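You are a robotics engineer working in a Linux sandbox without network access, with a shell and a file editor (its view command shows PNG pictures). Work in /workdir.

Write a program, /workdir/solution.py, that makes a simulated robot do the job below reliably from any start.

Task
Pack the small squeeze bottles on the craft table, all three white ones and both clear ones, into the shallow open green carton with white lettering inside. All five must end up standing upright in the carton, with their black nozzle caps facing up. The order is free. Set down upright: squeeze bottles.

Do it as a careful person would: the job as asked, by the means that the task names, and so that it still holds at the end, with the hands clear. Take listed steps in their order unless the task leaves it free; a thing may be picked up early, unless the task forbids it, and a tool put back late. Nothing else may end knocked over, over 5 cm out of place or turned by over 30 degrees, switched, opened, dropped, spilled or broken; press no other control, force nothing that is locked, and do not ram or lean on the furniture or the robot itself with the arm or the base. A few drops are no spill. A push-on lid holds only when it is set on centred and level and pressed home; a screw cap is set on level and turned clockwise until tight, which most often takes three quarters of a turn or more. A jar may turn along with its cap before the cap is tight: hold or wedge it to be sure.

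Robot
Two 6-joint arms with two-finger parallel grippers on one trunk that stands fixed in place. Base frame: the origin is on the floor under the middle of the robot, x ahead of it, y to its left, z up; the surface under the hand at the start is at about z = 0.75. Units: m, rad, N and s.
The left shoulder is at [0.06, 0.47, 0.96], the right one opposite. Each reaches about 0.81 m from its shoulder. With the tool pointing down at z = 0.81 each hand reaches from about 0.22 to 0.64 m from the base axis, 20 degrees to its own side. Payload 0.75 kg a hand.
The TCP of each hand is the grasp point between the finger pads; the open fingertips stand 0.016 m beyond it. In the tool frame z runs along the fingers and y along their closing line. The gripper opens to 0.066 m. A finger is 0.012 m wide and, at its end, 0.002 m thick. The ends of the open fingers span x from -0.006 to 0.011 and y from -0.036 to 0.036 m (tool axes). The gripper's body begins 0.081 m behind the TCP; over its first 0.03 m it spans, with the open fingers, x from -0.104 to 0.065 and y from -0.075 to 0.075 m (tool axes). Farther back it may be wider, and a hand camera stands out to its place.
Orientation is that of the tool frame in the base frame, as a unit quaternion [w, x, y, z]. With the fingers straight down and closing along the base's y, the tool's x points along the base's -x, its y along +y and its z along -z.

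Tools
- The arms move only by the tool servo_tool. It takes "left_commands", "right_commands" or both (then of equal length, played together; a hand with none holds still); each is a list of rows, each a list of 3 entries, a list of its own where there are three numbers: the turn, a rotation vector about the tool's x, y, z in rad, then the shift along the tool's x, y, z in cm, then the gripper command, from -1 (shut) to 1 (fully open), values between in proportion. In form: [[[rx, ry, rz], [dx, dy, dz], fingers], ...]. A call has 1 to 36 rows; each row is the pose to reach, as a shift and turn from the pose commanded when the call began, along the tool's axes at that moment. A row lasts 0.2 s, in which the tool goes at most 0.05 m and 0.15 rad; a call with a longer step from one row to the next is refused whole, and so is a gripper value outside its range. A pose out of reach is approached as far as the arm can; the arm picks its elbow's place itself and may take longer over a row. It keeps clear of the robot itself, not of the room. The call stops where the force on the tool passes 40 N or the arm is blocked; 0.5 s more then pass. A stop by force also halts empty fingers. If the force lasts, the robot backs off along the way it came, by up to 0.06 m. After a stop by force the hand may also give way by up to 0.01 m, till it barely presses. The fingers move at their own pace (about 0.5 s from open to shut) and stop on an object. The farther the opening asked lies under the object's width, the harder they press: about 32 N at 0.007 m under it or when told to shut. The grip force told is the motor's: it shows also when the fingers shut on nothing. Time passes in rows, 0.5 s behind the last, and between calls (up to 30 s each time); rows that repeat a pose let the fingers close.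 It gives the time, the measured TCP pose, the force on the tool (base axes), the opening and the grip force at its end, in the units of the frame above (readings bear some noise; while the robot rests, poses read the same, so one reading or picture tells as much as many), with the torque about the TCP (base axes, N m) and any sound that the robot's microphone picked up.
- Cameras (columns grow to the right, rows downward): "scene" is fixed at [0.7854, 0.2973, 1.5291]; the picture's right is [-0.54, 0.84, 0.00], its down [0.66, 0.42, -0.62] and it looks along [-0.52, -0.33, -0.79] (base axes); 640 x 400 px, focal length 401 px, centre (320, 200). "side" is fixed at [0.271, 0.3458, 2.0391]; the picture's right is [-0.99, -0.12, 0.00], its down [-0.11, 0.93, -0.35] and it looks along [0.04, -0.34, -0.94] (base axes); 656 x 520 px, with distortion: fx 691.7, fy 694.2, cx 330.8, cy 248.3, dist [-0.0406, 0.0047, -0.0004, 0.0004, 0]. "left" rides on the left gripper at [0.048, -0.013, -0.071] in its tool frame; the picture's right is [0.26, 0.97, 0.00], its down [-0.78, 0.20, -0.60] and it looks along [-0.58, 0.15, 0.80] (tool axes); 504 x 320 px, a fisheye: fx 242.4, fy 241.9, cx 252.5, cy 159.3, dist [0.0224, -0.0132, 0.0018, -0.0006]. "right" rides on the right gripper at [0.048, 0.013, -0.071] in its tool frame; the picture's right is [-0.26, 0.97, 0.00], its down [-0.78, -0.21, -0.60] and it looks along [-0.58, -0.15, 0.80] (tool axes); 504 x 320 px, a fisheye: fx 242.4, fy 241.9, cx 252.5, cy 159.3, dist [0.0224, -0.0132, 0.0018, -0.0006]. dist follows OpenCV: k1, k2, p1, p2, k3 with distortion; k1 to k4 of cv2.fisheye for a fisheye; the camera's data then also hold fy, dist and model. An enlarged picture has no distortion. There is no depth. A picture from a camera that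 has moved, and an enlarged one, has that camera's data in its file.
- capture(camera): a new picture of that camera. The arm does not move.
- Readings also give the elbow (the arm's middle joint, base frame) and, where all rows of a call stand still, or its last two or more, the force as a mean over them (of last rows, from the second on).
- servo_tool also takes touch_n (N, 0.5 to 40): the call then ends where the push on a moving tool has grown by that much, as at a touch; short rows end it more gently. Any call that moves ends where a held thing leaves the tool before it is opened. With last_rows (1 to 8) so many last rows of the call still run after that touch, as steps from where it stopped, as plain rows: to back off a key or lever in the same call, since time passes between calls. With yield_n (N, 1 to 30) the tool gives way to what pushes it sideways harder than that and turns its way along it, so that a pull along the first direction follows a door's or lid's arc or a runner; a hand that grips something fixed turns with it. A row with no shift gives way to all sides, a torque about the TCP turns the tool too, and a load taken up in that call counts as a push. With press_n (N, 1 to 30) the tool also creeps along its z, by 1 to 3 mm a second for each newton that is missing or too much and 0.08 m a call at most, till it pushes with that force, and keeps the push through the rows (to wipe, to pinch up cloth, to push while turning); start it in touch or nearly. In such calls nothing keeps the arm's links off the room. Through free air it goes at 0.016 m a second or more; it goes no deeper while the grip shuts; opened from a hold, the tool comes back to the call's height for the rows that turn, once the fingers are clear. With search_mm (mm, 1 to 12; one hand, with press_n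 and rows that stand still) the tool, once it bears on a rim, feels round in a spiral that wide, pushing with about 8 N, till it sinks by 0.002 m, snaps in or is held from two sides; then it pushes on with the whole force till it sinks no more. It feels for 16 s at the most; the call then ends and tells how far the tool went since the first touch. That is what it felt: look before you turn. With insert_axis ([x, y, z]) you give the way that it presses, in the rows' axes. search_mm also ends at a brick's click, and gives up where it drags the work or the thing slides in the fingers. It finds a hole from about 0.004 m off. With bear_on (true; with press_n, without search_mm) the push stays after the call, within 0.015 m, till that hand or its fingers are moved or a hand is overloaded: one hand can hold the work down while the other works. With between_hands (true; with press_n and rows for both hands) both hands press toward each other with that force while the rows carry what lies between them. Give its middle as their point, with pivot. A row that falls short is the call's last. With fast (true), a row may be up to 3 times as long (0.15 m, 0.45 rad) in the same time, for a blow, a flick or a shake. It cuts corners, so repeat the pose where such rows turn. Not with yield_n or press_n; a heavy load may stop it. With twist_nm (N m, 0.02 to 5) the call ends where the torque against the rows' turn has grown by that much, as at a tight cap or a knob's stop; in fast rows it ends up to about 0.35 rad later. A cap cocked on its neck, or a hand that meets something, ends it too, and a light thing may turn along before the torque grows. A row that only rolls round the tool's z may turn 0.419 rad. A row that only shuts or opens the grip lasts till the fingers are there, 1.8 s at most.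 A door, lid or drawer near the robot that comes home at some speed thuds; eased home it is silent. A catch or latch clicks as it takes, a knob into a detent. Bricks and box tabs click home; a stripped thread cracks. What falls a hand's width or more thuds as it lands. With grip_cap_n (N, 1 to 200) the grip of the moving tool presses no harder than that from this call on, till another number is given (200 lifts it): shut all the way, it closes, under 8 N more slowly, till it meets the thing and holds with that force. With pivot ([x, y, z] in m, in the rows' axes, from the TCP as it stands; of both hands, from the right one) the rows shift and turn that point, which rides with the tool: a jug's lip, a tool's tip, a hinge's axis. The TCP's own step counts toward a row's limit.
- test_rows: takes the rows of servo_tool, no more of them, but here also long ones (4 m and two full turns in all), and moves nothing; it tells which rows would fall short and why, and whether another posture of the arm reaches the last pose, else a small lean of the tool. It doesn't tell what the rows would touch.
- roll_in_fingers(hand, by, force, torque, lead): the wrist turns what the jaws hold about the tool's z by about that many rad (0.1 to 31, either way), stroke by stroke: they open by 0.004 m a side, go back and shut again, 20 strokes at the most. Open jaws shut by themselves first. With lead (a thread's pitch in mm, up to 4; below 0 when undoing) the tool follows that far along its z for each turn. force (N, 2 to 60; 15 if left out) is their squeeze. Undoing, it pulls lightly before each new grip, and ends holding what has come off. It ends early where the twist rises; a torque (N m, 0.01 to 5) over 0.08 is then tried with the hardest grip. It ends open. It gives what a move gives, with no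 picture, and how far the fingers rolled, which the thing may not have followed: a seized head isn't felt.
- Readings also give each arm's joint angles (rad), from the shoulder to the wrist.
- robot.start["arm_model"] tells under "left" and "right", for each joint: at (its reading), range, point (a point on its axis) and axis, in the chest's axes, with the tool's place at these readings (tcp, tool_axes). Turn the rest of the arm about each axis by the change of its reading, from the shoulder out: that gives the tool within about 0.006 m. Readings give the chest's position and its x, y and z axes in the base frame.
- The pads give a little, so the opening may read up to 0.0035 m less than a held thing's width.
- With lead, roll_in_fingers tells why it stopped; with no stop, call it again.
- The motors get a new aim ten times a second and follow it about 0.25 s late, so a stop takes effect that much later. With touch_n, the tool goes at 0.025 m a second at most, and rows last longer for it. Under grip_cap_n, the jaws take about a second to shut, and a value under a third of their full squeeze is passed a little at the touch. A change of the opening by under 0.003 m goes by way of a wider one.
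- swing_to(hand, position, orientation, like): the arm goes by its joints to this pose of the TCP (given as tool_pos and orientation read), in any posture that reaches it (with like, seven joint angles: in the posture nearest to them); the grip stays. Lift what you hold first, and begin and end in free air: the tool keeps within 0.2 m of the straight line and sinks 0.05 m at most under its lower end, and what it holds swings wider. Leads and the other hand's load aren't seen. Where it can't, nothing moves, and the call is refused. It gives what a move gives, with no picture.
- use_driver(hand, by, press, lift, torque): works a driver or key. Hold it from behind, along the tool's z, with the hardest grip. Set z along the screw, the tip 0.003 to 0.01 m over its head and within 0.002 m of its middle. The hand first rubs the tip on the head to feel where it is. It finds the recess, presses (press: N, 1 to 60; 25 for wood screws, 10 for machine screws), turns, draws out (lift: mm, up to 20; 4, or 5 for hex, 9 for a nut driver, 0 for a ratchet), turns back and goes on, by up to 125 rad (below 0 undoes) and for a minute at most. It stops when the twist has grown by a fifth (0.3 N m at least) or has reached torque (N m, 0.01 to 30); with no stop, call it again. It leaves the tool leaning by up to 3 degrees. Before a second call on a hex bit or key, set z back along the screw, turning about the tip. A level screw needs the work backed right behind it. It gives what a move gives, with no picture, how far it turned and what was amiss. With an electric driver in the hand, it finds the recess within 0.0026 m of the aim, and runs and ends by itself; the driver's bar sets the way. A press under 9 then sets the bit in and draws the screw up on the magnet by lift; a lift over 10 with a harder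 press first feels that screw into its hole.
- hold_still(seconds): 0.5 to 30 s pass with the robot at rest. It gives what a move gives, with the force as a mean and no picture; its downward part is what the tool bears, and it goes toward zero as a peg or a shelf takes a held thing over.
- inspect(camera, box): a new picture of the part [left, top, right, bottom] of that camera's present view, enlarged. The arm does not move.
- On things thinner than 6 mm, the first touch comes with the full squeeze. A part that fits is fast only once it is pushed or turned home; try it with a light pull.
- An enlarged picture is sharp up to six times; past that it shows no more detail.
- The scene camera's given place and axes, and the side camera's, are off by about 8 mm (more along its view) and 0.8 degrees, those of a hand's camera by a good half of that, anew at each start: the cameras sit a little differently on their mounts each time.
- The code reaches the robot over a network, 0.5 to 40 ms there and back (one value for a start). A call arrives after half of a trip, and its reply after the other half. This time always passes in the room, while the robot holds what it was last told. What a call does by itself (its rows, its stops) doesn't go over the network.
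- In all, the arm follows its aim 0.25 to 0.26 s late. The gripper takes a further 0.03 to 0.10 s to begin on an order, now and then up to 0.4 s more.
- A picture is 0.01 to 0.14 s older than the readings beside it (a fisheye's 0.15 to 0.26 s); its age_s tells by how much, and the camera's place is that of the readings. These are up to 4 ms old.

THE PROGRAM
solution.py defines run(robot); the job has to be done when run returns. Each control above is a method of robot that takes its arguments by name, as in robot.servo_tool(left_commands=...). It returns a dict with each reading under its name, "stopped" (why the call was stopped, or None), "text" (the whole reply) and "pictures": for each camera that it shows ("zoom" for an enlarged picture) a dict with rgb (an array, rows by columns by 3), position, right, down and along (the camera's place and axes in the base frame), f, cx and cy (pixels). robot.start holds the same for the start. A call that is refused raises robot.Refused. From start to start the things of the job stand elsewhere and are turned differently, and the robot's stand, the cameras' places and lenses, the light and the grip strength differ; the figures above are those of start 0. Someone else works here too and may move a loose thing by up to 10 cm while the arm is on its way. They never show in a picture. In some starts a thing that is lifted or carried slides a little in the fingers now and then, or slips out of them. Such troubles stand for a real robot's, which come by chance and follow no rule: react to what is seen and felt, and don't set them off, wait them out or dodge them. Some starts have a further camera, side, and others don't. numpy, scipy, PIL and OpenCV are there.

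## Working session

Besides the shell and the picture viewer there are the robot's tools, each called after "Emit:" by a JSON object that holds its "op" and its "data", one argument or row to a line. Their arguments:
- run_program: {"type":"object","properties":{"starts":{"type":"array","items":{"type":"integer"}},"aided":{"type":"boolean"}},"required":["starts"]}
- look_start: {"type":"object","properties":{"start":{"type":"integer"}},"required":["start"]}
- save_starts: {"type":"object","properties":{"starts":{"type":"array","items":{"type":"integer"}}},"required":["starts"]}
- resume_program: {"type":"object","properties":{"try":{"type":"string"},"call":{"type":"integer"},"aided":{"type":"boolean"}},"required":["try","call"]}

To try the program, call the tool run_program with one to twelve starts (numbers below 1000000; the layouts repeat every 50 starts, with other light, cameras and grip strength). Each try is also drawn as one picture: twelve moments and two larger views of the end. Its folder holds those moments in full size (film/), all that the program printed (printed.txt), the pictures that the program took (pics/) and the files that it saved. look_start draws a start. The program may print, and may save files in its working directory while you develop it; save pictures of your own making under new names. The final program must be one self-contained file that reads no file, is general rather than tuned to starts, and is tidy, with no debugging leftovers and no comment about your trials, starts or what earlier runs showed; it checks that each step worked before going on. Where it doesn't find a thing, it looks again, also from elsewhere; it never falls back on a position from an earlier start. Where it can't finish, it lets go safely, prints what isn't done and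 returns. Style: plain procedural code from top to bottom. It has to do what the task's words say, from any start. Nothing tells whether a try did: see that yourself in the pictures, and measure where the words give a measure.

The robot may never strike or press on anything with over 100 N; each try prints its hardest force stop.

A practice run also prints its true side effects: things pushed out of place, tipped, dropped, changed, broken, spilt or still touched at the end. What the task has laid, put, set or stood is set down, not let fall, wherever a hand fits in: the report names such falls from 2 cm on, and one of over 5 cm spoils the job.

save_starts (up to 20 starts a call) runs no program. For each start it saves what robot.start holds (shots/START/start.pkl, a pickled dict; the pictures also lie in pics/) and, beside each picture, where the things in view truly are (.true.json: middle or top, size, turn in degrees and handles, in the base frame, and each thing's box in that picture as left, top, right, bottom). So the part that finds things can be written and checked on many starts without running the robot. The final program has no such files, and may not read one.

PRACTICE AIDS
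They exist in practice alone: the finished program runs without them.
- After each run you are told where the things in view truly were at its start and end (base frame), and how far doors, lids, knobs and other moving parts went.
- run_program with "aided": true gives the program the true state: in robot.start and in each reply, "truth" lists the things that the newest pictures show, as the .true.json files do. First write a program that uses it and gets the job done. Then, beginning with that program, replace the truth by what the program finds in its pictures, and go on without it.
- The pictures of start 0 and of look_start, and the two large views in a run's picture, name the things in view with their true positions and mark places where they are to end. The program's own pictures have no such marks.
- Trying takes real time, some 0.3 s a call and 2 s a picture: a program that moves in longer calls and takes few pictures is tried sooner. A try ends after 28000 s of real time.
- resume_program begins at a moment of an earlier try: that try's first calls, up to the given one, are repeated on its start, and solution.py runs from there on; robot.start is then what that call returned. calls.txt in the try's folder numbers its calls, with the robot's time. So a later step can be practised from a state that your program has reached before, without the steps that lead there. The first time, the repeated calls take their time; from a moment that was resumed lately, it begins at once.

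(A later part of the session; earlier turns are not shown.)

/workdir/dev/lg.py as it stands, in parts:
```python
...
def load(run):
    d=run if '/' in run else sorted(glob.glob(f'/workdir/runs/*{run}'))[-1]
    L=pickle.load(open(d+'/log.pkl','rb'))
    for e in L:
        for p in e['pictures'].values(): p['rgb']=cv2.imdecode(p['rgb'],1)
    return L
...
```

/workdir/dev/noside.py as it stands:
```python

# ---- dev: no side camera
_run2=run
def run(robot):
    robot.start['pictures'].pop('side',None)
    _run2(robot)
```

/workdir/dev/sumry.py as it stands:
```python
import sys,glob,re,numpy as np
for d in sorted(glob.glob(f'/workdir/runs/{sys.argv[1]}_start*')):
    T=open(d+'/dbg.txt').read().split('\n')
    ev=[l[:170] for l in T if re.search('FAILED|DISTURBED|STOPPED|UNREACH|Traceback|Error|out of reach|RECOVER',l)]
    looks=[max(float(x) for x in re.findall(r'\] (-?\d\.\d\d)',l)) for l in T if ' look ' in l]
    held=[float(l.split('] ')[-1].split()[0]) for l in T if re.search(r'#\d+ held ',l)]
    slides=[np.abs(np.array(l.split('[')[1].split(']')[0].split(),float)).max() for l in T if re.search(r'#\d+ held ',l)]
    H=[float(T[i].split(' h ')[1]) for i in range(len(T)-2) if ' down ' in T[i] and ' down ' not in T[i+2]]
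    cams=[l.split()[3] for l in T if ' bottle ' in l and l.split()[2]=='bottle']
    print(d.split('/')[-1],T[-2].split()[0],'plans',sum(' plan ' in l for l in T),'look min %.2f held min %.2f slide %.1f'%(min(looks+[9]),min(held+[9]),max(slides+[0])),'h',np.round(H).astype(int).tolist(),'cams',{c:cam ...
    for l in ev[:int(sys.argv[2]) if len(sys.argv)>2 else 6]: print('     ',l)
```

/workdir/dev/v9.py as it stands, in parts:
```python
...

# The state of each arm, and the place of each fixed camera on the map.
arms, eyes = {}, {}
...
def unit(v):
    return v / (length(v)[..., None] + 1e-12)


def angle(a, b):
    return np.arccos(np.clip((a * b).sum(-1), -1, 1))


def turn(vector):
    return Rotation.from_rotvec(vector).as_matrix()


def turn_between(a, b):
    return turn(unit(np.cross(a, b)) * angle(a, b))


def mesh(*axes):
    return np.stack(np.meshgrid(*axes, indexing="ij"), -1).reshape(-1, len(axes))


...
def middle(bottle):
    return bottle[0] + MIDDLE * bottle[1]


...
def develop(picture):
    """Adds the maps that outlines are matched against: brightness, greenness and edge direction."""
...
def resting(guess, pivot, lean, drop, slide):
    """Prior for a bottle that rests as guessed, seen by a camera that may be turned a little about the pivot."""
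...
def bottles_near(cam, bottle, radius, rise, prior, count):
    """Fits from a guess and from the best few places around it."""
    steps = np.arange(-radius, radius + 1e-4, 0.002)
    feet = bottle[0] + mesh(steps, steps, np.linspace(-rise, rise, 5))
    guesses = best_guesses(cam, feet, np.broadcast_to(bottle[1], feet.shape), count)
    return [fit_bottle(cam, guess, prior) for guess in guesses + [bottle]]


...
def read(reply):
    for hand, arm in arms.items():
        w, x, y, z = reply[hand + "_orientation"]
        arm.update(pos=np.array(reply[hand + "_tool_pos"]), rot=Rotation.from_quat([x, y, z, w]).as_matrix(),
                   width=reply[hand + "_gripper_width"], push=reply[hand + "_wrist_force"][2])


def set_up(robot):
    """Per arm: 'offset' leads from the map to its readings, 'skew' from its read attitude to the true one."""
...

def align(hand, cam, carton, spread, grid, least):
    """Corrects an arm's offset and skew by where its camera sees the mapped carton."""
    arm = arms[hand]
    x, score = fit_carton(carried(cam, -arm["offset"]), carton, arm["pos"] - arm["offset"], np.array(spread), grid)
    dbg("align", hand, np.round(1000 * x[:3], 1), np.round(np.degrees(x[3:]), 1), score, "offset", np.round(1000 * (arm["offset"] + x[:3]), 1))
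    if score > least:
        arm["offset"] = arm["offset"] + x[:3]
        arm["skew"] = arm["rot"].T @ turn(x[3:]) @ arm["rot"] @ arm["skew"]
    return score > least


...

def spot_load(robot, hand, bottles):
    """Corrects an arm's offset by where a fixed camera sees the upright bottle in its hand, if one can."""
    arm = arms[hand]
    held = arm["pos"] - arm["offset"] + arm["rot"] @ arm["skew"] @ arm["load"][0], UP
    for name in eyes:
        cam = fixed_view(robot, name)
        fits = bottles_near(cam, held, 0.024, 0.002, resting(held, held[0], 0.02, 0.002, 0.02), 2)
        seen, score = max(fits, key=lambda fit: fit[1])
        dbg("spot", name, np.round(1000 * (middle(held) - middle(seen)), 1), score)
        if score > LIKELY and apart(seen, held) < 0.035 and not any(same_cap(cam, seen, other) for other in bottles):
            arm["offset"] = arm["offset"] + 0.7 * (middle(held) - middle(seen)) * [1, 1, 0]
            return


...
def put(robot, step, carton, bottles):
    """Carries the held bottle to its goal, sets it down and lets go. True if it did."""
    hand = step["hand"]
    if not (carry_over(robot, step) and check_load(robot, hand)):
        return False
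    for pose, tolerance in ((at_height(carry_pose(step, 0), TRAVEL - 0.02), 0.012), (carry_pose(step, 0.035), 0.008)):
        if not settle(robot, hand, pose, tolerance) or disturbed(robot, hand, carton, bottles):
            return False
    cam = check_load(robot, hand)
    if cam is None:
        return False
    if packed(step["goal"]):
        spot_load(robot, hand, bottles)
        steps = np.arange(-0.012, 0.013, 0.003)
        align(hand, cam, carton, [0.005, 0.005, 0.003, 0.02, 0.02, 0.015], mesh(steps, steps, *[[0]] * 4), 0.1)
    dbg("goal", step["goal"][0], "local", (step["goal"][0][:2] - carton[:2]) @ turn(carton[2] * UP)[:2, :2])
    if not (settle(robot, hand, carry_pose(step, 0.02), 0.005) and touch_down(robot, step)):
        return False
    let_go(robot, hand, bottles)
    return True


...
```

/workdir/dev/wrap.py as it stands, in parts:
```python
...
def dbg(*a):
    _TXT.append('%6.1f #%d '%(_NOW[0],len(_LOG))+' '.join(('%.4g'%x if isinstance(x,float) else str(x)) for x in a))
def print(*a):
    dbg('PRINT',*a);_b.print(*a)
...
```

```bash
cd /workdir && cat > t63.py <<'E'
import sys,glob,re,pickle,os,types,cv2
import numpy as np
from scipy.spatial.transform import Rotation as Ro
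V=types.ModuleType('v');exec(open('dev/v9.py').read(),V.__dict__)
A=lambda s:np.array(s.split(),float)
out=[]
for d in sorted(glob.glob('runs/0*_start*')):
    if int(d[5:8])<14 or not os.path.exists(d+'/log.pkl'): continue
    L=pickle.load(open(d+'/log.pkl','rb'))
    if not L[0].get('truth') or 'left' not in L[0]['pictures'] or 'right' not in L[0]['pictures']: continue
    st=dict(L[0]);st['pictures']={c:dict(p,rgb=cv2.imdecode(p['rgb'],1)) for c,p in st['pictures'].items()}
    V.set_up(types.SimpleNamespace(start=st))
    T=open(d+'/dbg.txt').read().split('\n');carton=None;hand=None;skew={h:np.eye(3) for h in V.HANDS};spots=[];load=None
    def rd(i,h):
        while h+'_tool_pos' not in L[i]: i-=1
        w,x,y,z=L[i][h+'_orientation'];return np.array(L[i][h+'_tool_pos']),Ro.from_quat([x,y,z,w]).as_matrix()
    for k,l in enumerate(T):
        m=re.search(r'#(\d+) (\w+) ',l)
        if not m: continue
        i,kind=int(m[1]),m[2]
        if kind=='carton':
            c=re.findall(r'\[(.*?)\] (\S+)',l);carton=A(max(c,key=lambda c:min(float(c[1]),0.6))[0])
        if kind=='move': hand=l.split('move ')[1].split()[0]
        if kind in('plan','aside'): up=kind=='plan';spots=[]
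        if kind=='spot': spots.append((l.split()[3],A(re.search(r'\[(.*?)\]',l)[1])/1e3,float(l.split()[-1])))
        if kind=='look' and up:
            r=float(l.split()[3]);F=[(A(a),A(b),float(s)) for a,b,s in re.findall(r'\[([^\[\]]*)\]\[([^\[\]]*)\] (\S+)',l)]
            F=[f for f in F if f[2]>0.6 and np.linalg.norm(f[0][:2])<1e3*r+12]
            n=sum(' look ' in x for x in T[max(j for j in range(k) if ' plan ' in T[j]):k+1])
            if F and n<=3:
                f=max(F,key=lambda f:f[2]-0.01*np.linalg.norm(f[0][:2]));axis=V.unit(V.UP+np.radians(f[1]))
                pos,rot=rd(i-1,hand)
                if n<3 or np.linalg.norm(pos[2]-0.8)>0.0 and n==3 and False: skew[hand]=rot.T@V.turn_between(axis,V.UP)@rot@skew[hand]
        if kind=='held':
            g=re.findall(r'\[(.*?)\]',l);load=(A(g[1])/1e3,np.radians(A(g[2])))
        if kind=='align':
            al=re.search(r'align (\w+) \[(.*?)\] \[(.*?)\] (\S+) offset \[(.*?)\]',l);h=al[1];x=np.r_[A(al[2])/1e3,np.radians(A(al[3]))];sc=float(al[4])
            pos,rot=rd(i-1,h);isput=' goal ' in T[k+1];before=skew[h]
            if sc>(0.1 if isput else 0.35): skew[h]=rot.T@V.turn(x[3:])@rot@skew[h]
            if not isput: continue
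            tr=L[i-1].get('truth')
            c=[t for t in tr if 'carton' in t['name']];H=[t for t in tr if 'squeeze' in t['name'] and 'centre' in t and t['centre'][2]>0.83]
            if not c or not H: continue
            pics={}
            for e in L[i-7:i]: pics.update(e['pictures'])
            g=re.findall(r'\[(.*?)\]',T[k+1]);sp=[s for s in spots if s[2]>0.6];corr=0.7*sp[0][1]*[1,1,0] if sp else np.zeros(3)
            ax=np.r_[load[1],1];ax/=np.linalg.norm(ax)
            rel=[j for j in range(k,min(k+40,len(T))) if ' move ' in T[j] and ' down ' in T[j-1]]
            ie=int(re.search(r'#(\d+)',T[rel[-1]])[1]) if rel else None
            nxt=[e for e in L[i:] if e['call']=='capture' and e.get('truth')]
            out.append(dict(run=d[5:],i=i,hand=h,x=x,score=sc,offset=A(al[5])/1e3-x[:3]-corr,corr=corr,spots=spots,carton=carton,goal=A(g[0]),tc=c[0],tb=H[0],pics=pics,pos=pos,rot=rot,skew=before,
                mount=V.arms[h]['mount'],mid=load[0],axis=(rot@before).T@ax,truth=tr,end=rd(ie-1,h) if ie else None,after=nxt[0]['truth'] if nxt else None))
    del L
pickle.dump(out,open('hoverset.pkl','wb'));print(len(out))
E
python t63.py; cat > t64.py <<'E'
import pickle,types,cv2,numpy as np
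np.set_printoptions(precision=1,suppress=True,linewidth=220)
V=types.ModuleType('v');exec(open('dev/v9.py').read(),V.__dict__)
S=pickle.load(open('hoverset.pkl','rb'))
def tomap(s,p,tc=None):
    tc=tc or s['tc'];c=s['carton'];yaw=np.radians(tc['yaw']);yaw+=np.pi*np.round((c[2]-yaw)/np.pi)
    return V.turn((c[2]-yaw)*V.UP)@(np.array(p)-np.r_[tc['centre'][:2],0])+np.r_[c[:2],0]
def centre(s,x,pos=None,rot=None):
    pos=s['pos'] if pos is None else pos;rot=s['rot'] if rot is None else rot
    return pos-s['offset']-x[:3]+V.turn(x[3:])@rot@s['skew']@(s['mid']-0.006*s['axis'])
if __name__=='__main__':
    R=[]
    for s in S:
        if not s['end'] or not s['after']: continue
        true=tomap(s,s['tb']['centre']);x=s['x']*(s['score']>0.1)+np.r_[s['corr'],0,0,0]
        tc=[t for t in s['after'] if 'carton' in t['name']]
        B=[tomap(s,t['centre'],tc[0] if tc else None) for t in s['after'] if 'squeeze' in t['name'] and 'centre' in t];fin=min(B,key=lambda b:np.linalg.norm((b-true)[:2]))
        end=centre(s,x,*s['end'])
        R.append((s['run'],s['i'],s['score'],np.degrees(V.angle(s['rot'][:,2],-V.UP)),1e3*(true-centre(s,np.zeros(6))),1e3*(true-centre(s,x)),1e3*(end-s['goal'])[:2],1e3*(fin-end)[:2],1e3*(fin-s['goal'])[:2]))
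    P=lambda k,m:np.percentile([np.linalg.norm(r[k][:2]) for r in R if m(r) and np.linalg.norm(r[8])<40],[50,75,90,95,100])
    for n,m in (('all',lambda r:1),('028',lambda r:r[0][:3]=='028'),('tilt>32',lambda r:r[3]>32),('tilt<32',lambda r:r[3]<32)):
        print(n,sum(map(m,R)),'prior',P(4,m),'post',P(5,m),'track',P(6,m),'est-end',P(7,m),'final',P(8,m))
    for r in sorted(R,key=lambda r:-np.linalg.norm(r[8]))[:16]: print(r[0],r[1],'%.2f %d'%r[2:4],'prior',r[4],'post',r[5],'track',r[6],'est',r[7],'final',r[8])
E
python t64.py
```

```text
Traceback (most recent call last):
  File "/workdir/t63.py", line 31, in <module>
    f=max(F,key=lambda f:f[2]-0.01*np.linalg.norm(f[0][:2]));axis=V.unit(V.UP+np.radians(f[1]))
                                                                         ~~~~^~~~~~~~~~~~~~~~~
ValueError: operands could not be broadcast together with shapes (3,) (2,) 
Traceback (most recent call last):
  File "/workdir/t64.py", line 14, in <module>
    if not s['end'] or not s['after']: continue
           ~^^^^^^^
KeyError: 'end'
```

```bash
cd /workdir && sed -i 's/axis=V.unit(V.UP+np.radians(f\[1\]))/axis=V.unit(np.r_[np.radians(f[1][:2]),1])/' t63.py && python t63.py && python t64.py
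```

```text
216
all 213 prior [ 4.   7.  10.1 13.5 21.5] post [ 4.2  6.6  9.4 11.6 23.1] track [2.6 4.  5.2 6.  8.9] est-end [ 3.6  6.1  9.1 11.  23. ] final [ 4.9  8.   9.9 11.8 21.6]
028 40 prior [ 4.7  8.7 13.  13.8 20.8] post [ 5.1  7.5 11.6 12.9 16. ] track [3.5 4.7 5.9 6.4 7.8] est-end [ 4.   6.7 11.8 12.9 13.7] final [ 5.7  8.4 13.  15.3 18.9]
tilt>32 93 prior [ 4.5  8.3 10.5 17.1 21.5] post [ 5.3  8.2 10.6 12.4 23.1] track [2.1 3.4 4.5 5.  8.9] est-end [ 4.3  6.7  9.9 11.6 23. ] final [ 4.8  8.5  9.9 14.4 21.6]
tilt<32 120 prior [ 3.6  6.4  9.2 11.9 19.1] post [ 3.2  5.4  8.   9.9 16. ] track [3.1 4.6 5.7 6.5 8.3] est-end [ 3.4  5.2  8.4  9.6 12.9] final [ 4.9  7.7  9.9 10.9 18.9]
016_start510 227 0.21 40 prior [ 1.1 19.  -8. ] post [ 6.2  4.7 -4.1] track [0.2 9.4] est [24.4 66.2] final [24.5 75.6]
016_start510 247 0.16 37 prior [  4.6   1.  -10.8] post [ -1.8   1.4 -13.4] track [ 7.  10.4] est [54.4  8.2] final [61.5 18.6]
027_start30 105 0.18 43 prior [21.   4.6  6.7] post [21.3  8.9  4.3] track [-0.8 -1.6] est [21.   9.3] final [20.2  7.7]
017_start556 499 0.14 47 prior [14.5 14.9  6.6] post [10.2 13.   6.6] track [ 0.1 -1.1] est [14.1 13.8] final [14.2 12.8]
028_start556 240 0.28 24 prior [ 7.4  4.1 -2.7] post [ 9.8 -1.3 -5.1] track [ 3.6 -5.2] est [11.2 -6.5] final [ 14.8 -11.8]
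018_start500 185 0.20 41 prior [4.  4.  1.5] post [ 7.9 11.5  1.9] track [3.1 2. ] est [ 7.4 10.2] final [10.6 12.2]
028_start76 197 0.27 43 prior [ 2.8  8.1 -4.9] post [11.1 -2.2 -2.5] track [ 3.1 -3.5] est [11.5 -2.2] final [14.7 -5.6]
028_start30 102 0.18 40 prior [18.9  3.4  5.7] post [10.2  5.7  1.8] track [ 2.8 -1.9] est [11.4  7.6] final [14.2  5.6]
023_start604 382 0.34 26 prior [-4.6 -0.5 -2.9] post [ 5.5 -4.5 -0. ] track [ 5.7 -6. ] est [ 5.6 -3.7] final [11.3 -9.7]
014_start504 189 0.31 33 prior [ 2.3  1.7 -3.1] post [ 7.8 -1.  -4.1] track [ 2.5 -3.5] est [ 9.7 -2.4] final [12.3 -5.9]
028_start71 147 0.29 23 prior [ -5.3 -10.7  -0.2] post [  4.6 -10.6   1.4] track [-0.2 -2.9] est [  3.  -10.1] final [  2.8 -13. ]
028_start206 101 0.14 26 prior [9.4 8.6 1.5] post [ 9.3  9.  -1.7] track [ 1.8 -2.9] est [10.8  5.9] final [12.6  2.9]
016_start516 90 0.19 24 prior [ 9.8 -2.4  0.7] post [ 9.8 -1.9 -3.4] track [ 0.4 -1.3] est [11.1 -2.9] final [11.6 -4.2]
023_start611 339 0.44 23 prior [-8.4 -2.9 -1.5] post [ 4.6 -2.1 -5.6] track [ 5.3 -2.9] est [ 5.1 -1.6] final [10.4 -4.6]
023_start618 352 0.36 8 prior [-0.5 -0.5 -1.1] post [ 3.3 -0.4 -2.5] track [ 6.8 -3.6] est [ 3.3 -0.6] final [10.1 -4.2]
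016_start500 213 0.23 37 prior [ 4.5 13.3  2. ] post [9.2 3.4 0.8] track [-0.   1.2] est [9.8 3.7] final [9.7 4.9]
```

```bash
cd /workdir && cat > t65.py <<'E'
from t64 import *
R=[]
for s in S:
    true=tomap(s,s['tb']['centre']);x=s['x']+np.r_[s['corr'],0,0,0]
    y=s['rot'][:,1]*[1,1,0];y=V.unit(y);f=np.cross(y,V.UP);F=np.array([f,y,V.UP])
    e0,e1=1e3*(true-centre(s,np.zeros(6))),1e3*(true-centre(s,x))
    if np.linalg.norm(e0)<40: R.append(np.r_[np.degrees(V.angle(s['rot'][:,2],-V.UP)),s['score'],e0,e1,F@e0,F@e1,s['hand']=='left',np.degrees(F@s['x'][3:])])
R=np.array(R)
for n,m in (('t<15',R[:,0]<15),('15-32',(R[:,0]>15)&(R[:,0]<32)),('>32',R[:,0]>32),('left',R[:,14]==1),('right',R[:,14]==0),('sc<.2',R[:,1]<0.2),('.2-.3',(R[:,1]>0.2)&(R[:,1]<0.3)),('>.3',R[:,1]>0.3)):
    print(n,m.sum(),'world prior',R[m,2:5].mean(0),R[m,2:5].std(0),'post',R[m,5:8].mean(0),R[m,5:8].std(0),'| head prior',R[m,8:11].mean(0),R[m,8:11].std(0),'post',R[m,11:14].mean(0),R[m,11:14].std(0),'rot',R[m,15:].mean(0),R[m,15:].std(0))
E
python t65.py
```

```text
t<15 41 world prior [-0.6 -0.7 -2. ] [3.4 3.5 2.5] post [ 0.9  0.3 -1.5] [3.  2.8 1.8] | head prior [ 0.3 -0.7 -2. ] [4.  2.7 2.5] post [ 0.3  0.5 -1.5] [3.2 2.6 1.8] rot [-0.  -0.2 -0. ] [0.8 1.  0.5]
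15-32 80 world prior [ 0.8 -0.4 -1. ] [4.8 3.7 2.1] post [ 0.9  0.2 -0.8] [3.8 3.7 1.7] | head prior [ 0.2 -0.2 -1. ] [3.6 4.9 2.1] post [ 0.3  0.4 -0.8] [4.  3.5 1.7] rot [-0.1 -0.2 -0. ] [0.9 1.  0.7]
>32 95 world prior [ 1.8  1.  -1.2] [5.2 5.4 3.3] post [ 1.7  1.2 -0.9] [5.3 4.  2.7] | head prior [ 1.2  0.7 -1.2] [4.1 6.4 3.3] post [ 1.1  0.6 -0.9] [5.3 4.3 2.7] rot [ 0.  -0.2  0.1] [1.2 1.3 0.7]
left 116 world prior [ 0.6 -0.3 -1.5] [5.5 4.8 2.8] post [ 1.1  0.6 -1.2] [4.8 3.8 2.3] | head prior [ 0.2  0.5 -1.5] [4.  6.1 2.8] post [ 0.   1.2 -1.2] [4.5 4.2 2.3] rot [-0.1 -0.4  0.1] [0.9 1.  0.7]
right 100 world prior [ 1.4  0.7 -1. ] [3.8 4.2 2.7] post [ 1.4  0.7 -0.7] [3.9 3.5 2.1] | head prior [ 1.2 -0.4 -1. ] [3.8 4.3 2.7] post [ 1.4 -0.3 -0.7] [4.4 2.9 2.1] rot [ 0.  -0.  -0.1] [1.1 1.2 0.6]
sc<.2 31 world prior [ 3.8  2.4 -0.8] [6.4 6.2 4.5] post [ 3.2  2.7 -1. ] [6.  5.8 4.1] | head prior [ 0.3  3.1 -0.8] [4.6 8.3 4.5] post [ 0.1  2.9 -1. ] [6.4 6.2 4.1] rot [ 0.2 -0.1 -0.1] [0.8 1.  0.7]
.2-.3 94 world prior [ 1.2  0.3 -1.6] [5.  4.9 2.7] post [ 1.6  1.  -1. ] [4.5 3.6 1.9] | head prior [ 1.3 -0.1 -1.6] [4.4 5.4 2.7] post [ 1.3  0.5 -1. ] [4.8 3.5 1.9] rot [-0.2 -0.1  0. ] [1.  1.1 0.7]
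>.3 91 world prior [-0.2 -0.6 -1.1] [3.3 3.  1.9] post [ 0.2 -0.4 -0.9] [3.2 2.2 1.5] | head prior [ 0.2 -0.8 -1.1] [3.  3.3 1.9] post [ 0.2 -0.3 -0.9] [3.1 2.4 1.5] rot [-0.  -0.4  0. ] [1.  1.2 0.6]
```

```bash
cd /workdir && cat > t66.py <<'E'
from t64 import *
out=[]
for s in S:
    true=tomap(s,s['tb']['centre']);c0=centre(s,np.zeros(6));c1=centre(s,s['x']*(s['score']>0.1)+np.r_[s['corr'],0,0,0])
    if np.linalg.norm(true-c0)>0.04: continue
    p=dict(s['pics']['scene']);p['rgb']=cv2.imdecode(p['rgb'],1);cam=dict(V.develop(p),range=2,lean=0.01);r=[]
    for c in (c0,c1):
        g=(c-0.044*V.UP,V.UP);b,sc=max(V.bottles_near(cam,g,0.024,0.002,V.resting(g,g[0],0.02,0.002,0.02),2),key=lambda f:f[1]);r+=[b[0]+0.044*b[1],sc]
    out.append((s['run'],true,c0,c1,*r,s['score']))
pickle.dump(out,open('p1.pkl','wb'))
E
python t66.py; cat > t67.py <<'E'
import pickle,numpy as np
np.set_printoptions(precision=1,suppress=True,linewidth=220)
O=[o for o in pickle.load(open('p1.pkl','rb')) if o[0][:3]!='028']
true,c0,c1,s0,k0,s1,k1,hs=[np.array([o[i] for o in O]) for i in range(1,9)]
P=lambda e:np.r_[np.percentile(1e3*np.linalg.norm(e[:,:2],axis=1),[50,75,90,95,100]),1e3*np.sqrt((e[:,:2]**2).sum(1).mean())]
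for n,m in (('all',k1>-9),('spotted',k1>0.6),('not',k1<=0.6)):
    print(n,m.sum())
    for a in (0,0.5,0.7,1):
        c=c0+a*(c1-c0);print('  hand',a,P((true-c)[m]),*[f'spot {b} {P((true-c-b*(k1>0.6)[:,None]*(s1-c))[m])}' for b in ((0.5,0.7) if n!='not' else ())])
E
python t67.py
```

```text
all 176
  hand 0 [ 3.9  6.7 10.  12.5 21.5  6.4] spot 0.5 [ 3.   5.5  8.9 10.6 19.   5.4] spot 0.7 [ 2.8  5.2  8.6 10.3 19.   5.2]
  hand 0.5 [ 3.   5.7  8.7 10.5 22.2  5.4] spot 0.5 [ 2.6  4.7  7.8  9.4 12.4  4.5] spot 0.7 [ 2.5  4.6  7.8  9.3 12.4  4.4]
  hand 0.7 [ 3.1  5.7  8.9 10.1 22.6  5.3] spot 0.5 [ 2.6  4.9  7.7  9.6 12.2  4.5] spot 0.7 [ 2.6  4.7  7.7  9.4 12.1  4.3]
  hand 1 [ 3.8  6.4  9.   9.9 23.1  5.7] spot 0.5 [ 3.2  5.3  7.9  9.3 13.9  4.8] spot 0.7 [ 2.7  5.1  7.9  9.2 13.9  4.6]
spotted 56
  hand 0 [ 4.4  6.6  9.9 15.2 21.5  7.1] spot 0.5 [ 2.6  3.9  5.   6.6 11.8  3.7] spot 0.7 [2.2 3.  4.2 5.2 8.1 2.8]
  hand 0.5 [ 3.3  6.1  8.2 11.8 22.2  6.2] spot 0.5 [ 2.3  3.6  4.6  5.3 12.1  3.3] spot 0.7 [1.9 2.7 3.8 4.6 8.2 2.6]
  hand 0.7 [ 3.2  6.6  8.5 10.8 22.6  6.1] spot 0.5 [ 2.2  3.7  4.8  5.1 12.2  3.2] spot 0.7 [2.  2.7 3.7 4.6 8.2 2.6]
  hand 1 [ 4.1  6.4  9.4 10.5 23.1  6.4] spot 0.5 [ 2.3  3.4  5.   5.4 12.4  3.3] spot 0.7 [2.  2.9 3.8 4.6 8.3 2.6]
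not 120
  hand 0 [ 3.4  6.9 10.1 10.9 19.   6. ]
  hand 0.5 [ 2.8  5.6  8.8  9.8 12.4  5. ]
  hand 0.7 [ 3.1  5.5  9.2 10.  12.1  4.9]
  hand 1 [ 3.6  6.3  8.6  9.8 13.9  5.3]
```

```bash
cd /workdir && python - <<'E'
s=open('dev/v9.py').read()
s=s.replace('''        spot_load(robot, hand, bottles)
        steps = np.arange(-0.012, 0.013, 0.003)
        align(hand, cam, carton, [0.005, 0.005, 0.003, 0.02, 0.02, 0.015], mesh(steps, steps, *[[0]] * 4), 0.1)
''','''        steps = np.arange(-0.012, 0.013, 0.003)
        align(hand, cam, carton, [0.005, 0.005, 0.003, 0.02, 0.02, 0.015], mesh(steps, steps, *[[0]] * 4), 0.1, TRUST)
        spot_load(robot, hand, bottles)
''')
s=s.replace('''arm["offset"] + 0.7 * (middle(held)''','''arm["offset"] + TRUST * (middle(held)''')
s=s.replace('''def align(hand, cam, carton, spread, grid, least):''','''def align(hand, cam, carton, spread, grid, least, share=1):''')
s=s.replace('''        arm["offset"] = arm["offset"] + x[:3]
        arm["skew"] = arm["rot"].T @ turn(x[3:]) @''','''        arm["offset"] = arm["offset"] + share * x[:3]
        arm["skew"] = arm["rot"].T @ turn(share * x[3:]) @''')
s=s.replace('''# The state of each arm,''','''# The share of a correction that is applied when it comes from a partly hidden view.
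TRUST = 0.7

# The state of each arm,''')
open('dev/v9.py','w').write(s)
E
diff dev/v8.py dev/v9.py; cat dev/v9.py dev/wrap.py dev/noside.py > solution.py
```

```text
59a60,62
> # The share of a correction that is applied when it comes from a partly hidden view.
> TRUST = 0.7
> 
905c908
< def align(hand, cam, carton, spread, grid, least):
---
> def align(hand, cam, carton, spread, grid, least, share=1):
911,912c914,915
<         arm["offset"] = arm["offset"] + x[:3]
<         arm["skew"] = arm["rot"].T @ turn(x[3:]) @ arm["rot"] @ arm["skew"]
---
>         arm["offset"] = arm["offset"] + share * x[:3]
>         arm["skew"] = arm["rot"].T @ turn(share * x[3:]) @ arm["rot"] @ arm["skew"]
1134a1138,1151
> def spot_load(robot, hand, bottles):
>     """Corrects an arm's offset by where a fixed camera sees the upright bottle in its hand, if one can."""
>     arm = arms[hand]
>     held = arm["pos"] - arm["offset"] + arm["rot"] @ arm["skew"] @ arm["load"][0], UP
>     for name in eyes:
>         cam = fixed_view(robot, name)
>         fits = bottles_near(cam, held, 0.024, 0.002, resting(held, held[0], 0.02, 0.002, 0.02), 2)
>         seen, score = max(fits, key=lambda fit: fit[1])
>         dbg("spot", name, np.round(1000 * (middle(held) - middle(seen)), 1), score)
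>         if score > LIKELY and apart(seen, held) < 0.035 and not any(same_cap(cam, seen, other) for other in bottles):
>             arm["offset"] = arm["offset"] + TRUST * (middle(held) - middle(seen)) * [1, 1, 0]
>             return
> 
> 
1194c1211,1212
<         align(hand, cam, carton, [0.005, 0.005, 0.003, 0.02, 0.02, 0.015], mesh(steps, steps, *[[0]] * 4), 0.1)
---
>         align(hand, cam, carton, [0.005, 0.005, 0.003, 0.02, 0.02, 0.015], mesh(steps, steps, *[[0]] * 4), 0.1, TRUST)
>         spot_load(robot, hand, bottles)
```

Emit:
{"op": "run_program", "data": {
  "starts": [33,130,122,124,125,127,129,176],
  "aided": true
}}

```text
start 33: the program ran to its end; ended at 391 s after 283 calls; force stops 0; side effects: none; picture: runs/029_start33/film.png
truly, at the start (base frame, m): white squeeze bottle middle [0.473, -0.058, 0.794], turned 140.0 degrees; green paint carton middle [0.469, 0.073, 0.768], turned 5.0 degrees; clear squeeze bottle middle [0.555, 0.271, 0.794], turned 151.0 degrees; white squeeze bottle middle [0.308, -0.122, 0.794], turned -135.0 degrees; white squeeze bottle middle [0.394, 0.328, 0.794], turned -99.0 degrees; clear squeeze bottle middle [0.281, 0.113, 0.794], turned -86.0 degrees; nozzle cap middle [0.308, -0.122, 0.85], turned -135.0 degrees; nozzle cap middle [0.394, 0.328, 0.85], turned -99.0 degrees; nozzle cap middle [0.281, 0.113, 0.85], turned -86.0 degrees; nozzle cap middle [0.473, -0.058, 0.85], turned 140.0 degrees; nozzle cap middle [0.555, 0.271, 0.85], turned 151.0 degrees; work card middle [0.53, 0.37, 0.75], turned -90.0 degrees; rubber stamp middle [0.64, 0.35, 0.786], turned -90.0 degrees
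truly, at the end (base frame, m): white squeeze bottle middle [0.408, 0.037, 0.818], turned 151.0 degrees; green paint carton middle [0.47, 0.072, 0.768], turned 4.0 degrees; clear squeeze bottle middle [0.54, 0.109, 0.818], turned 149.0 degrees; white squeeze bottle middle [0.521, 0.042, 0.818], turned -128.0 degrees; white squeeze bottle middle [0.406, 0.098, 0.818], turned -81.0 degrees; clear squeeze bottle middle [0.47, 0.103, 0.818], turned -102.0 degrees; used round brush middle [0.259, -1.001, 0.841], turned -180.0 degrees; used filbert brush middle [0.262, -1.019, 0.836], turned 180.0 degrees; brown brush pot middle [0.28, -1.01, 0.802], turned 180.0 degrees; hair dryer plug middle [0.525, 0.6, 0.802], turned 0.0 degrees
truly, parts that move: dial turns from 0 (shut) to 355 (open) degrees: 0 at the start, 0 to 0 on the way, 0 at the end; dryer switch slides from 0 (shut) to 12 (open) mm: -0 at the start, -0 to -0 on the way, -0 at the end
All 5 bottles stand upright in the carton.

start 130: the program ran to its end; ended at 344 s after 243 calls; force stops 0; side effects: none; picture: runs/029_start130/film.png
truly, at the start (base frame, m): white squeeze bottle middle [0.429, -0.22, 0.794], turned -32.0 degrees; green paint carton middle [0.39, 0.17, 0.768], turned -10.0 degrees; clear squeeze bottle middle [0.349, 0.336, 0.794], turned -119.0 degrees; white squeeze bottle middle [0.23, -0.082, 0.794], turned 121.0 degrees; white squeeze bottle middle [0.438, 0.374, 0.794], turned 96.0 degrees; clear squeeze bottle middle [0.355, -0.13, 0.794], turned -170.0 degrees; nozzle cap middle [0.349, 0.336, 0.85], turned -119.0 degrees; nozzle cap middle [0.23, -0.082, 0.85], turned 121.0 degrees; nozzle cap middle [0.438, 0.374, 0.85], turned 96.0 degrees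; nozzle cap middle [0.355, -0.13, 0.85], turned -170.0 degrees; nozzle cap middle [0.429, -0.22, 0.85], turned -32.0 degrees; work card middle [0.53, 0.37, 0.75], turned -90.0 degrees; rubber stamp middle [0.64, 0.35, 0.786], turned -90.0 degrees; blue ink pad middle [0.682, 0.245, 0.756], turned -90.0 degrees; hair dryer cord middle [0.604, 0.49, 0.769]; spare palette middle [0.555, -0.215, 0.756], turned 180.0 degrees
truly, at the end (base frame, m): white squeeze bottle middle [0.321, 0.144, 0.818], turned 74.0 degrees; green paint carton middle [0.392, 0.169, 0.768], turned -10.0 degrees; clear squeeze bottle middle [0.401, 0.197, 0.818], turned -163.0 degrees; white squeeze bottle middle [0.46, 0.126, 0.818], turned -120.0 degrees; white squeeze bottle middle [0.334, 0.211, 0.818], turned 81.0 degrees; clear squeeze bottle middle [0.48, 0.187, 0.818], turned 176.0 degrees; used round brush middle [0.259, -1.001, 0.841], turned -180.0 degrees; used filbert brush middle [0.262, -1.019, 0.836], turned 180.0 degrees; hair dryer plug middle [0.525, 0.6, 0.802], turned 0.0 degrees; brown brush pot middle [0.28, -1.01, 0.802], turned 180.0 degrees
truly, parts that move: dial turns from 0 (shut) to 355 (open) degrees: 0 at the start, 0 to 0 on the way, 0 at the end; dryer fan turns from 0 (shut) to 360 (open) degrees: -0.1 at the start, -0.1 to -0.1 on the way, -0.1 at the end; dryer switch slides from 0 (shut) to 12 (open) mm: -0 at the start, -0 to -0 on the way, -0 at the end
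All 5 bottles stand upright in the carton.

start 122: the program ran to its end; ended at 306 s after 236 calls; force stops 0; side effects: none; picture: runs/029_start122/film.png
truly, at the start (base frame, m): white squeeze bottle middle [0.517, -0.196, 0.794], turned 6.0 degrees; green paint carton middle [0.5, -0.068, 0.768], turned -10.0 degrees; clear squeeze bottle middle [0.32, 0.135, 0.794], turned 29.0 degrees; white squeeze bottle middle [0.354, -0.257, 0.794], turned 57.0 degrees; white squeeze bottle middle [0.308, 0.269, 0.794], turned 103.0 degrees; clear squeeze bottle middle [0.322, -0.113, 0.794], turned 117.0 degrees; nozzle cap middle [0.354, -0.257, 0.85], turned 57.0 degrees; nozzle cap middle [0.517, -0.196, 0.85], turned 6.0 degrees; nozzle cap middle [0.32, 0.135, 0.85], turned 29.0 degrees; nozzle cap middle [0.322, -0.113, 0.85], turned 117.0 degrees; spare palette middle [0.505, -0.315, 0.756], turned 180.0 degrees; nozzle cap middle [0.308, 0.269, 0.85], turned 103.0 degrees; dial middle [0.45, -0.47, 0.798], turned to 0.0 degrees (shut 0.0, open 355.0); kitchen timer middle [0.45, -0.47, 0.767], turned -90.0 degrees; bottle cap middle [0.623, -0.464, 0.945], turned 170.0 degrees; green soda bottle middle [0.623, -0.464, 0.849], turned 170.0 degrees
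truly, at the end (base frame, m): white squeeze bottle middle [0.565, -0.11, 0.818], turned -6.0 degrees; green paint carton middle [0.501, -0.068, 0.768], turned -10.0 degrees; clear squeeze bottle middle [0.534, -0.043, 0.818], turned 43.0 degrees; white squeeze bottle middle [0.429, -0.088, 0.818], turned 53.0 degrees; white squeeze bottle middle [0.441, -0.036, 0.818], turned 17.0 degrees; clear squeeze bottle middle [0.494, -0.101, 0.818], turned 60.0 degrees; stoneware jar middle [0.455, -0.62, 0.802], turned 180.0 degrees; dial middle [0.45, -0.47, 0.798], turned to 0.0 degrees (shut 0.0, open 355.0); hair dryer plug middle [0.475, 0.5, 0.802], turned 0.0 degrees; kitchen timer middle [0.45, -0.47, 0.767], turned -90.0 degrees; mug lid middle [0.583, -0.626, 0.88], turned 180.0 degrees
truly, parts that move: dial turns from 0 (shut) to 355 (open) degrees: 0 at the start, 0 to 0 on the way, 0 at the end; dryer fan turns from 0 (shut) to 360 (open) degrees: -0.1 at the start, -0.1 to -0.1 on the way, -0.1 at the end; dryer switch slides from 0 (shut) to 12 (open) mm: -0 at the start, -0 to -0 on the way, -0 at the end
All 5 bottles stand upright in the carton.

start 124: the program ran to its end; ended at 362 s after 268 calls; force stops 0; side effects: none; picture: runs/029_start124/film.png
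truly, at the start (base frame, m): white squeeze bottle middle [0.55, -0.049, 0.794], turned 39.0 degrees; green paint carton middle [0.369, 0.089, 0.768], turned -89.0 degrees; clear squeeze bottle middle [0.499, 0.245, 0.794], turned 1.0 degrees; white squeeze bottle middle [0.25, -0.16, 0.794], turned 107.0 degrees; white squeeze bottle middle [0.232, 0.361, 0.794], turned 13.0 degrees; clear squeeze bottle middle [0.374, -0.106, 0.794], turned 38.0 degrees; nozzle cap middle [0.499, 0.245, 0.85], turned 1.0 degrees; nozzle cap middle [0.232, 0.361, 0.85], turned 13.0 degrees; stoneware jar middle [0.455, -0.52, 0.802], turned 180.0 degrees; mug lid middle [0.583, -0.526, 0.88], turned 180.0 degrees; work card middle [0.48, 0.37, 0.75], turned -90.0 degrees; small painted cloth middle [0.535, -0.762, 0.751], its own corners [[0.675, -0.705, 0.75], [0.429, -0.653, 0.751], [0.395, -0.819, 0.75], [0.64, -0.871, 0.75]], 100% lying open; white travel mug middle [0.583, -0.526, 0.813], turned 180.0 degrees; bottle cap middle [0.673, -0.573, 0.959], turned 168.0 degrees; rubber stamp middle [0.59, 0.35, 0.786], turned -90.0 degrees; blue brush middle [0.499, -0.895, 0.753], turned 7.0 degrees
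truly, at the end (base frame, m): white squeeze bottle middle [0.337, 0.092, 0.818], turned 31.0 degrees; green paint carton middle [0.37, 0.089, 0.768], turned -89.0 degrees; clear squeeze bottle middle [0.336, 0.153, 0.818], turned -49.0 degrees; white squeeze bottle middle [0.402, 0.049, 0.818], turned 62.0 degrees; white squeeze bottle middle [0.405, 0.112, 0.818], turned -13.0 degrees; clear squeeze bottle middle [0.34, 0.02, 0.818], turned 63.0 degrees; used round brush middle [0.209, -1.001, 0.841], turned -180.0 degrees; hair dryer plug middle [0.475, 0.6, 0.802], turned 0.0 degrees; used filbert brush middle [0.212, -1.019, 0.836], turned 180.0 degrees; stoneware jar middle [0.455, -0.52, 0.802], turned 180.0 degrees; brown brush pot middle [0.23, -1.01, 0.802], turned 180.0 degrees
truly, parts that move: dial turns from 0 (shut) to 355 (open) degrees: 0 at the start, 0 to 0 on the way, 0 at the end; dryer switch slides from 0 (shut) to 12 (open) mm: -0 at the start, -0 to -0 on the way, -0 at the end
All 5 bottles stand upright in the carton.

start 125: the program ran to its end; ended at 343 s after 266 calls; force stops 0; side effects: none; picture: runs/029_start125/film.png
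truly, at the start (base frame, m): white squeeze bottle middle [0.446, -0.063, 0.794], turned -146.0 degrees; green paint carton middle [0.56, 0.112, 0.768], turned 13.0 degrees; clear squeeze bottle middle [0.444, 0.36, 0.794], turned -86.0 degrees; white squeeze bottle middle [0.327, -0.162, 0.794], turned -63.0 degrees; white squeeze bottle middle [0.328, 0.36, 0.794], turned 80.0 degrees; clear squeeze bottle middle [0.292, -0.073, 0.794], turned 7.0 degrees; nozzle cap middle [0.444, 0.36, 0.85], turned -86.0 degrees; nozzle cap middle [0.328, 0.36, 0.85], turned 80.0 degrees; nozzle cap middle [0.292, -0.073, 0.85], turned 7.0 degrees; nozzle cap middle [0.327, -0.162, 0.85], turned -63.0 degrees; nozzle cap middle [0.446, -0.063, 0.85], turned -146.0 degrees; work card middle [0.58, 0.32, 0.75], turned -90.0 degrees; hair dryer plug middle [0.575, 0.55, 0.802], turned 0.0 degrees; hair dryer cord middle [0.654, 0.44, 0.769]; rubber stamp middle [0.69, 0.3, 0.786], turned -90.0 degrees; blue ink pad middle [0.732, 0.195, 0.756], turned -90.0 degrees
truly, at the end (base frame, m): white squeeze bottle middle [0.593, 0.085, 0.818], turned -103.0 degrees; green paint carton middle [0.561, 0.111, 0.768], turned 13.0 degrees; clear squeeze bottle middle [0.486, 0.126, 0.818], turned -96.0 degrees; white squeeze bottle middle [0.523, 0.069, 0.818], turned 8.0 degrees; white squeeze bottle middle [0.555, 0.143, 0.818], turned 136.0 degrees; clear squeeze bottle middle [0.623, 0.158, 0.818], turned -3.0 degrees
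truly, parts that move: dial turns from 0 (shut) to 355 (open) degrees: 0 at the start, 0 to 0 on the way, 0 at the end; dryer switch slides from 0 (shut) to 12 (open) mm: -0 at the start, -0 to -0 on the way, -0 at the end
All 5 bottles stand upright in the carton.

start 127: the program ran to its end; ended at 319 s after 244 calls; force stops 0; side effects: none; picture: runs/029_start127/film.png
truly, at the start (base frame, m): white squeeze bottle middle [0.484, -0.097, 0.794], turned 4.0 degrees; green paint carton middle [0.471, 0.084, 0.768], turned 0.0 degrees; clear squeeze bottle middle [0.569, 0.284, 0.794], turned -111.0 degrees; white squeeze bottle middle [0.3, -0.129, 0.794], turned 140.0 degrees; white squeeze bottle middle [0.324, 0.339, 0.794], turned 44.0 degrees; clear squeeze bottle middle [0.268, -0.023, 0.794], turned 18.0 degrees; nozzle cap middle [0.3, -0.129, 0.85], turned 140.0 degrees; nozzle cap middle [0.268, -0.023, 0.85], turned 18.0 degrees; nozzle cap middle [0.484, -0.097, 0.85], turned 4.0 degrees; nozzle cap middle [0.324, 0.339, 0.85], turned 44.0 degrees; nozzle cap middle [0.569, 0.284, 0.85], turned -111.0 degrees; work card middle [0.53, 0.37, 0.75], turned -90.0 degrees; spare palette middle [0.555, -0.215, 0.756], turned 180.0 degrees; rubber stamp middle [0.64, 0.35, 0.786], turned -90.0 degrees; dial middle [0.5, -0.37, 0.798], turned to 0.0 degrees (shut 0.0, open 355.0); kitchen timer middle [0.5, -0.37, 0.767], turned -90.0 degrees
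truly, at the end (base frame, m): white squeeze bottle middle [0.407, 0.053, 0.818], turned 80.0 degrees; green paint carton middle [0.472, 0.084, 0.768], turned 0.0 degrees; clear squeeze bottle middle [0.476, 0.115, 0.818], turned -131.0 degrees; white squeeze bottle middle [0.546, 0.115, 0.818], turned 143.0 degrees; white squeeze bottle middle [0.409, 0.113, 0.818], turned -5.0 degrees; clear squeeze bottle middle [0.5, 0.046, 0.818], turned 70.0 degrees; used round brush middle [0.26, -1.001, 0.841], turned -180.0 degrees; used filbert brush middle [0.262, -1.019, 0.836], turned 180.0 degrees; stoneware jar middle [0.505, -0.52, 0.802], turned -180.0 degrees; hair dryer plug middle [0.525, 0.6, 0.802], turned 0.0 degrees; brown brush pot middle [0.28, -1.01, 0.802], turned 180.0 degrees
truly, parts that move: dial turns from 0 (shut) to 355 (open) degrees: 0 at the start, 0 to 0 on the way, 0 at the end; dryer switch slides from 0 (shut) to 12 (open) mm: -0 at the start, -0 to -0 on the way, -0 at the end
All 5 bottles stand upright in the carton.

start 129: the program ran to its end; ended at 309 s after 242 calls; force stops 0; side effects: none; picture: runs/029_start129/film.png
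truly, at the start (base frame, m): white squeeze bottle middle [0.518, -0.133, 0.794], turned 7.0 degrees; green paint carton middle [0.462, 0.024, 0.768], turned -169.0 degrees; clear squeeze bottle middle [0.589, 0.172, 0.794], turned 72.0 degrees; white squeeze bottle middle [0.37, -0.279, 0.794], turned 105.0 degrees; white squeeze bottle middle [0.235, 0.276, 0.794], turned -159.0 degrees; clear squeeze bottle middle [0.302, 0.01, 0.794], turned -129.0 degrees; nozzle cap middle [0.235, 0.276, 0.85], turned -159.0 degrees; nozzle cap middle [0.302, 0.01, 0.85], turned -129.0 degrees; nozzle cap middle [0.589, 0.172, 0.85], turned 72.0 degrees; nozzle cap middle [0.37, -0.279, 0.85], turned 105.0 degrees; work card middle [0.53, 0.27, 0.75], turned -90.0 degrees; nozzle cap middle [0.518, -0.133, 0.85], turned 7.0 degrees; rubber stamp middle [0.64, 0.25, 0.786], turned -90.0 degrees; hair dryer cord middle [0.604, 0.39, 0.769]; hair dryer plug middle [0.525, 0.5, 0.802], turned 0.0 degrees; blue ink pad middle [0.682, 0.145, 0.756], turned -90.0 degrees
truly, at the end (base frame, m): white squeeze bottle middle [0.502, 0.01, 0.818], turned 47.0 degrees; green paint carton middle [0.462, 0.024, 0.768], turned -169.0 degrees; clear squeeze bottle middle [0.526, 0.063, 0.818], turned 61.0 degrees; white squeeze bottle middle [0.409, -0.011, 0.818], turned 180.0 degrees; white squeeze bottle middle [0.392, 0.041, 0.818], turned -172.0 degrees; clear squeeze bottle middle [0.458, 0.052, 0.818], turned -99.0 degrees; stoneware jar middle [0.505, -0.62, 0.802], turned 180.0 degrees
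truly, parts that move: dial turns from 0 (shut) to 355 (open) degrees: 0 at the start, 0 to 0 on the way, 0 at the end; dryer switch slides from 0 (shut) to 12 (open) mm: -0 at the start, -0 to -0 on the way, -0 at the end
All 5 bottles stand upright in the carton.

start 176: the program ran to its end; ended at 316 s after 241 calls; force stops 0; side effects: none; picture: runs/029_start176/film.png
truly, at the start (base frame, m): white squeeze bottle middle [0.434, -0.248, 0.794], turned 3.0 degrees; green paint carton middle [0.604, -0.058, 0.768], turned -78.0 degrees; clear squeeze bottle middle [0.416, 0.046, 0.794], turned 63.0 degrees; white squeeze bottle middle [0.357, -0.278, 0.794], turned -158.0 degrees; white squeeze bottle middle [0.306, 0.164, 0.794], turned -21.0 degrees; clear squeeze bottle middle [0.461, -0.079, 0.794], turned -147.0 degrees; nozzle cap middle [0.306, 0.164, 0.85], turned -21.0 degrees; nozzle cap middle [0.416, 0.046, 0.85], turned 63.0 degrees; nozzle cap middle [0.434, -0.248, 0.85], turned 3.0 degrees; nozzle cap middle [0.357, -0.278, 0.85], turned -158.0 degrees; bottle cap middle [0.673, -0.464, 0.945], turned 170.0 degrees; dial middle [0.5, -0.47, 0.798], turned to 0.0 degrees (shut 0.0, open 355.0); nozzle cap middle [0.461, -0.079, 0.85], turned -147.0 degrees; kitchen timer middle [0.5, -0.47, 0.767], turned -90.0 degrees; spare palette middle [0.555, -0.315, 0.756], turned 180.0 degrees; green soda bottle middle [0.673, -0.464, 0.849], turned 170.0 degrees
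truly, at the end (base frame, m): white squeeze bottle middle [0.591, -0.135, 0.818], turned 58.0 degrees; green paint carton middle [0.605, -0.058, 0.768], turned -78.0 degrees; clear squeeze bottle middle [0.652, -0.118, 0.818], turned 65.0 degrees; white squeeze bottle middle [0.579, -0.065, 0.818], turned -95.0 degrees; white squeeze bottle middle [0.56, 0.002, 0.818], turned 55.0 degrees; clear squeeze bottle middle [0.626, 0.015, 0.818], turned -149.0 degrees; stoneware jar middle [0.505, -0.62, 0.802], turned 180.0 degrees
truly, parts that move: dial turns from 0 (shut) to 355 (open) degrees: 0 at the start, 0 to 0 on the way, 0 at the end
All 5 bottles stand upright in the carton.
```

```bash
cd /workdir; python dev/sumry.py 029 6; sed -i "s/al=re.search(r'align (\\\\w+) \\\\\[(.\*?)\\\\\] \\\\\[(.\*?)\\\\\] (\\\\S+)',T\[k-1\])/al=re.search(r'align (\\\\w+) \\\\[(.*?)\\\\] \\\\[(.*?)\\\\] (\\\\S+)',' '.join(T[k-3:k]))/" t57.py; grep -n "al=" t57.py; python t57.py 29 | head -5; grep -c "spot scene.* 0\.[6-9]" runs/029*/dbg.txt
```

```text
029_start122 305.6 plans 5 look min 0.77 held min 0.79 slide 4.1 h [1, 1, 2, 2, 6] cams {'scene': 30}
029_start124 352.9 plans 5 look min 0.78 held min 0.80 slide 2.8 h [1, 1, 1, 0, 2] cams {'scene': 30}
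029_start125 343.5 plans 6 look min 0.79 held min 0.82 slide 3.8 h [0, -1, 1, 2, -1] cams {'scene': 35}
       280.3 #216 STOPPED stopped in row 11 (left hand): the held thing left the tool; the commanded pose is now the measured one
       280.3 #216 PICK FAILED
029_start127 319.3 plans 5 look min 0.78 held min 0.68 slide 1.8 h [0, 0, 1, 1, -2] cams {'scene': 30}
029_start129 302.0 plans 5 look min 0.74 held min 0.81 slide 3.4 h [-1, 9, 0, 0, 4] cams {'scene': 30}
029_start130 335.9 plans 5 look min 0.75 held min 0.80 slide 1.9 h [3, -5, 1, 0, 3] cams {'scene': 30}
029_start176 316.2 plans 5 look min 0.70 held min 0.72 slide 3.3 h [-1, 3, 1, 0, 2] cams {'scene': 30}
029_start33 382.0 plans 6 look min 0.74 held min 0.81 slide 1.7 h [1, 1, 1, 1, 1] cams {'scene': 35}
       196.9 #135 PICK FAILED
15:        al=re.search(r'align (\w+) \[(.*?)\] \[(.*?)\] (\S+)',' '.join(T[k-3:k]))
40 [ 5.   5.9  8.  13.6 16.6 17.9]
('029_start129', 97, 'right', 0.23087232, np.float64(17.886523143950388), np.float64(0.818), array([ 0.2, -0.8, -0.9]))
('029_start130', 98, 'left', 0.18360047, np.float64(14.53741704280249), np.float64(0.818), array([ 1.1,  5.1, -3.2]))
('029_start129', 224, 'right', 0.38374797, np.float64(13.515265615522463), np.float64(0.818), array([ -9.5, -15. ,   7.2]))
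('029_start122', 225, 'left', 0.1220865, np.float64(12.676524037803642), np.float64(0.818), array([-6.8, -0.1,  2.3]))
runs/029_start122/dbg.txt:4
runs/029_start124/dbg.txt:2
runs/029_start125/dbg.txt:5
runs/029_start127/dbg.txt:4
runs/029_start129/dbg.txt:3
runs/029_start130/dbg.txt:3
runs/029_start176/dbg.txt:5
runs/029_start33/dbg.txt:3
```

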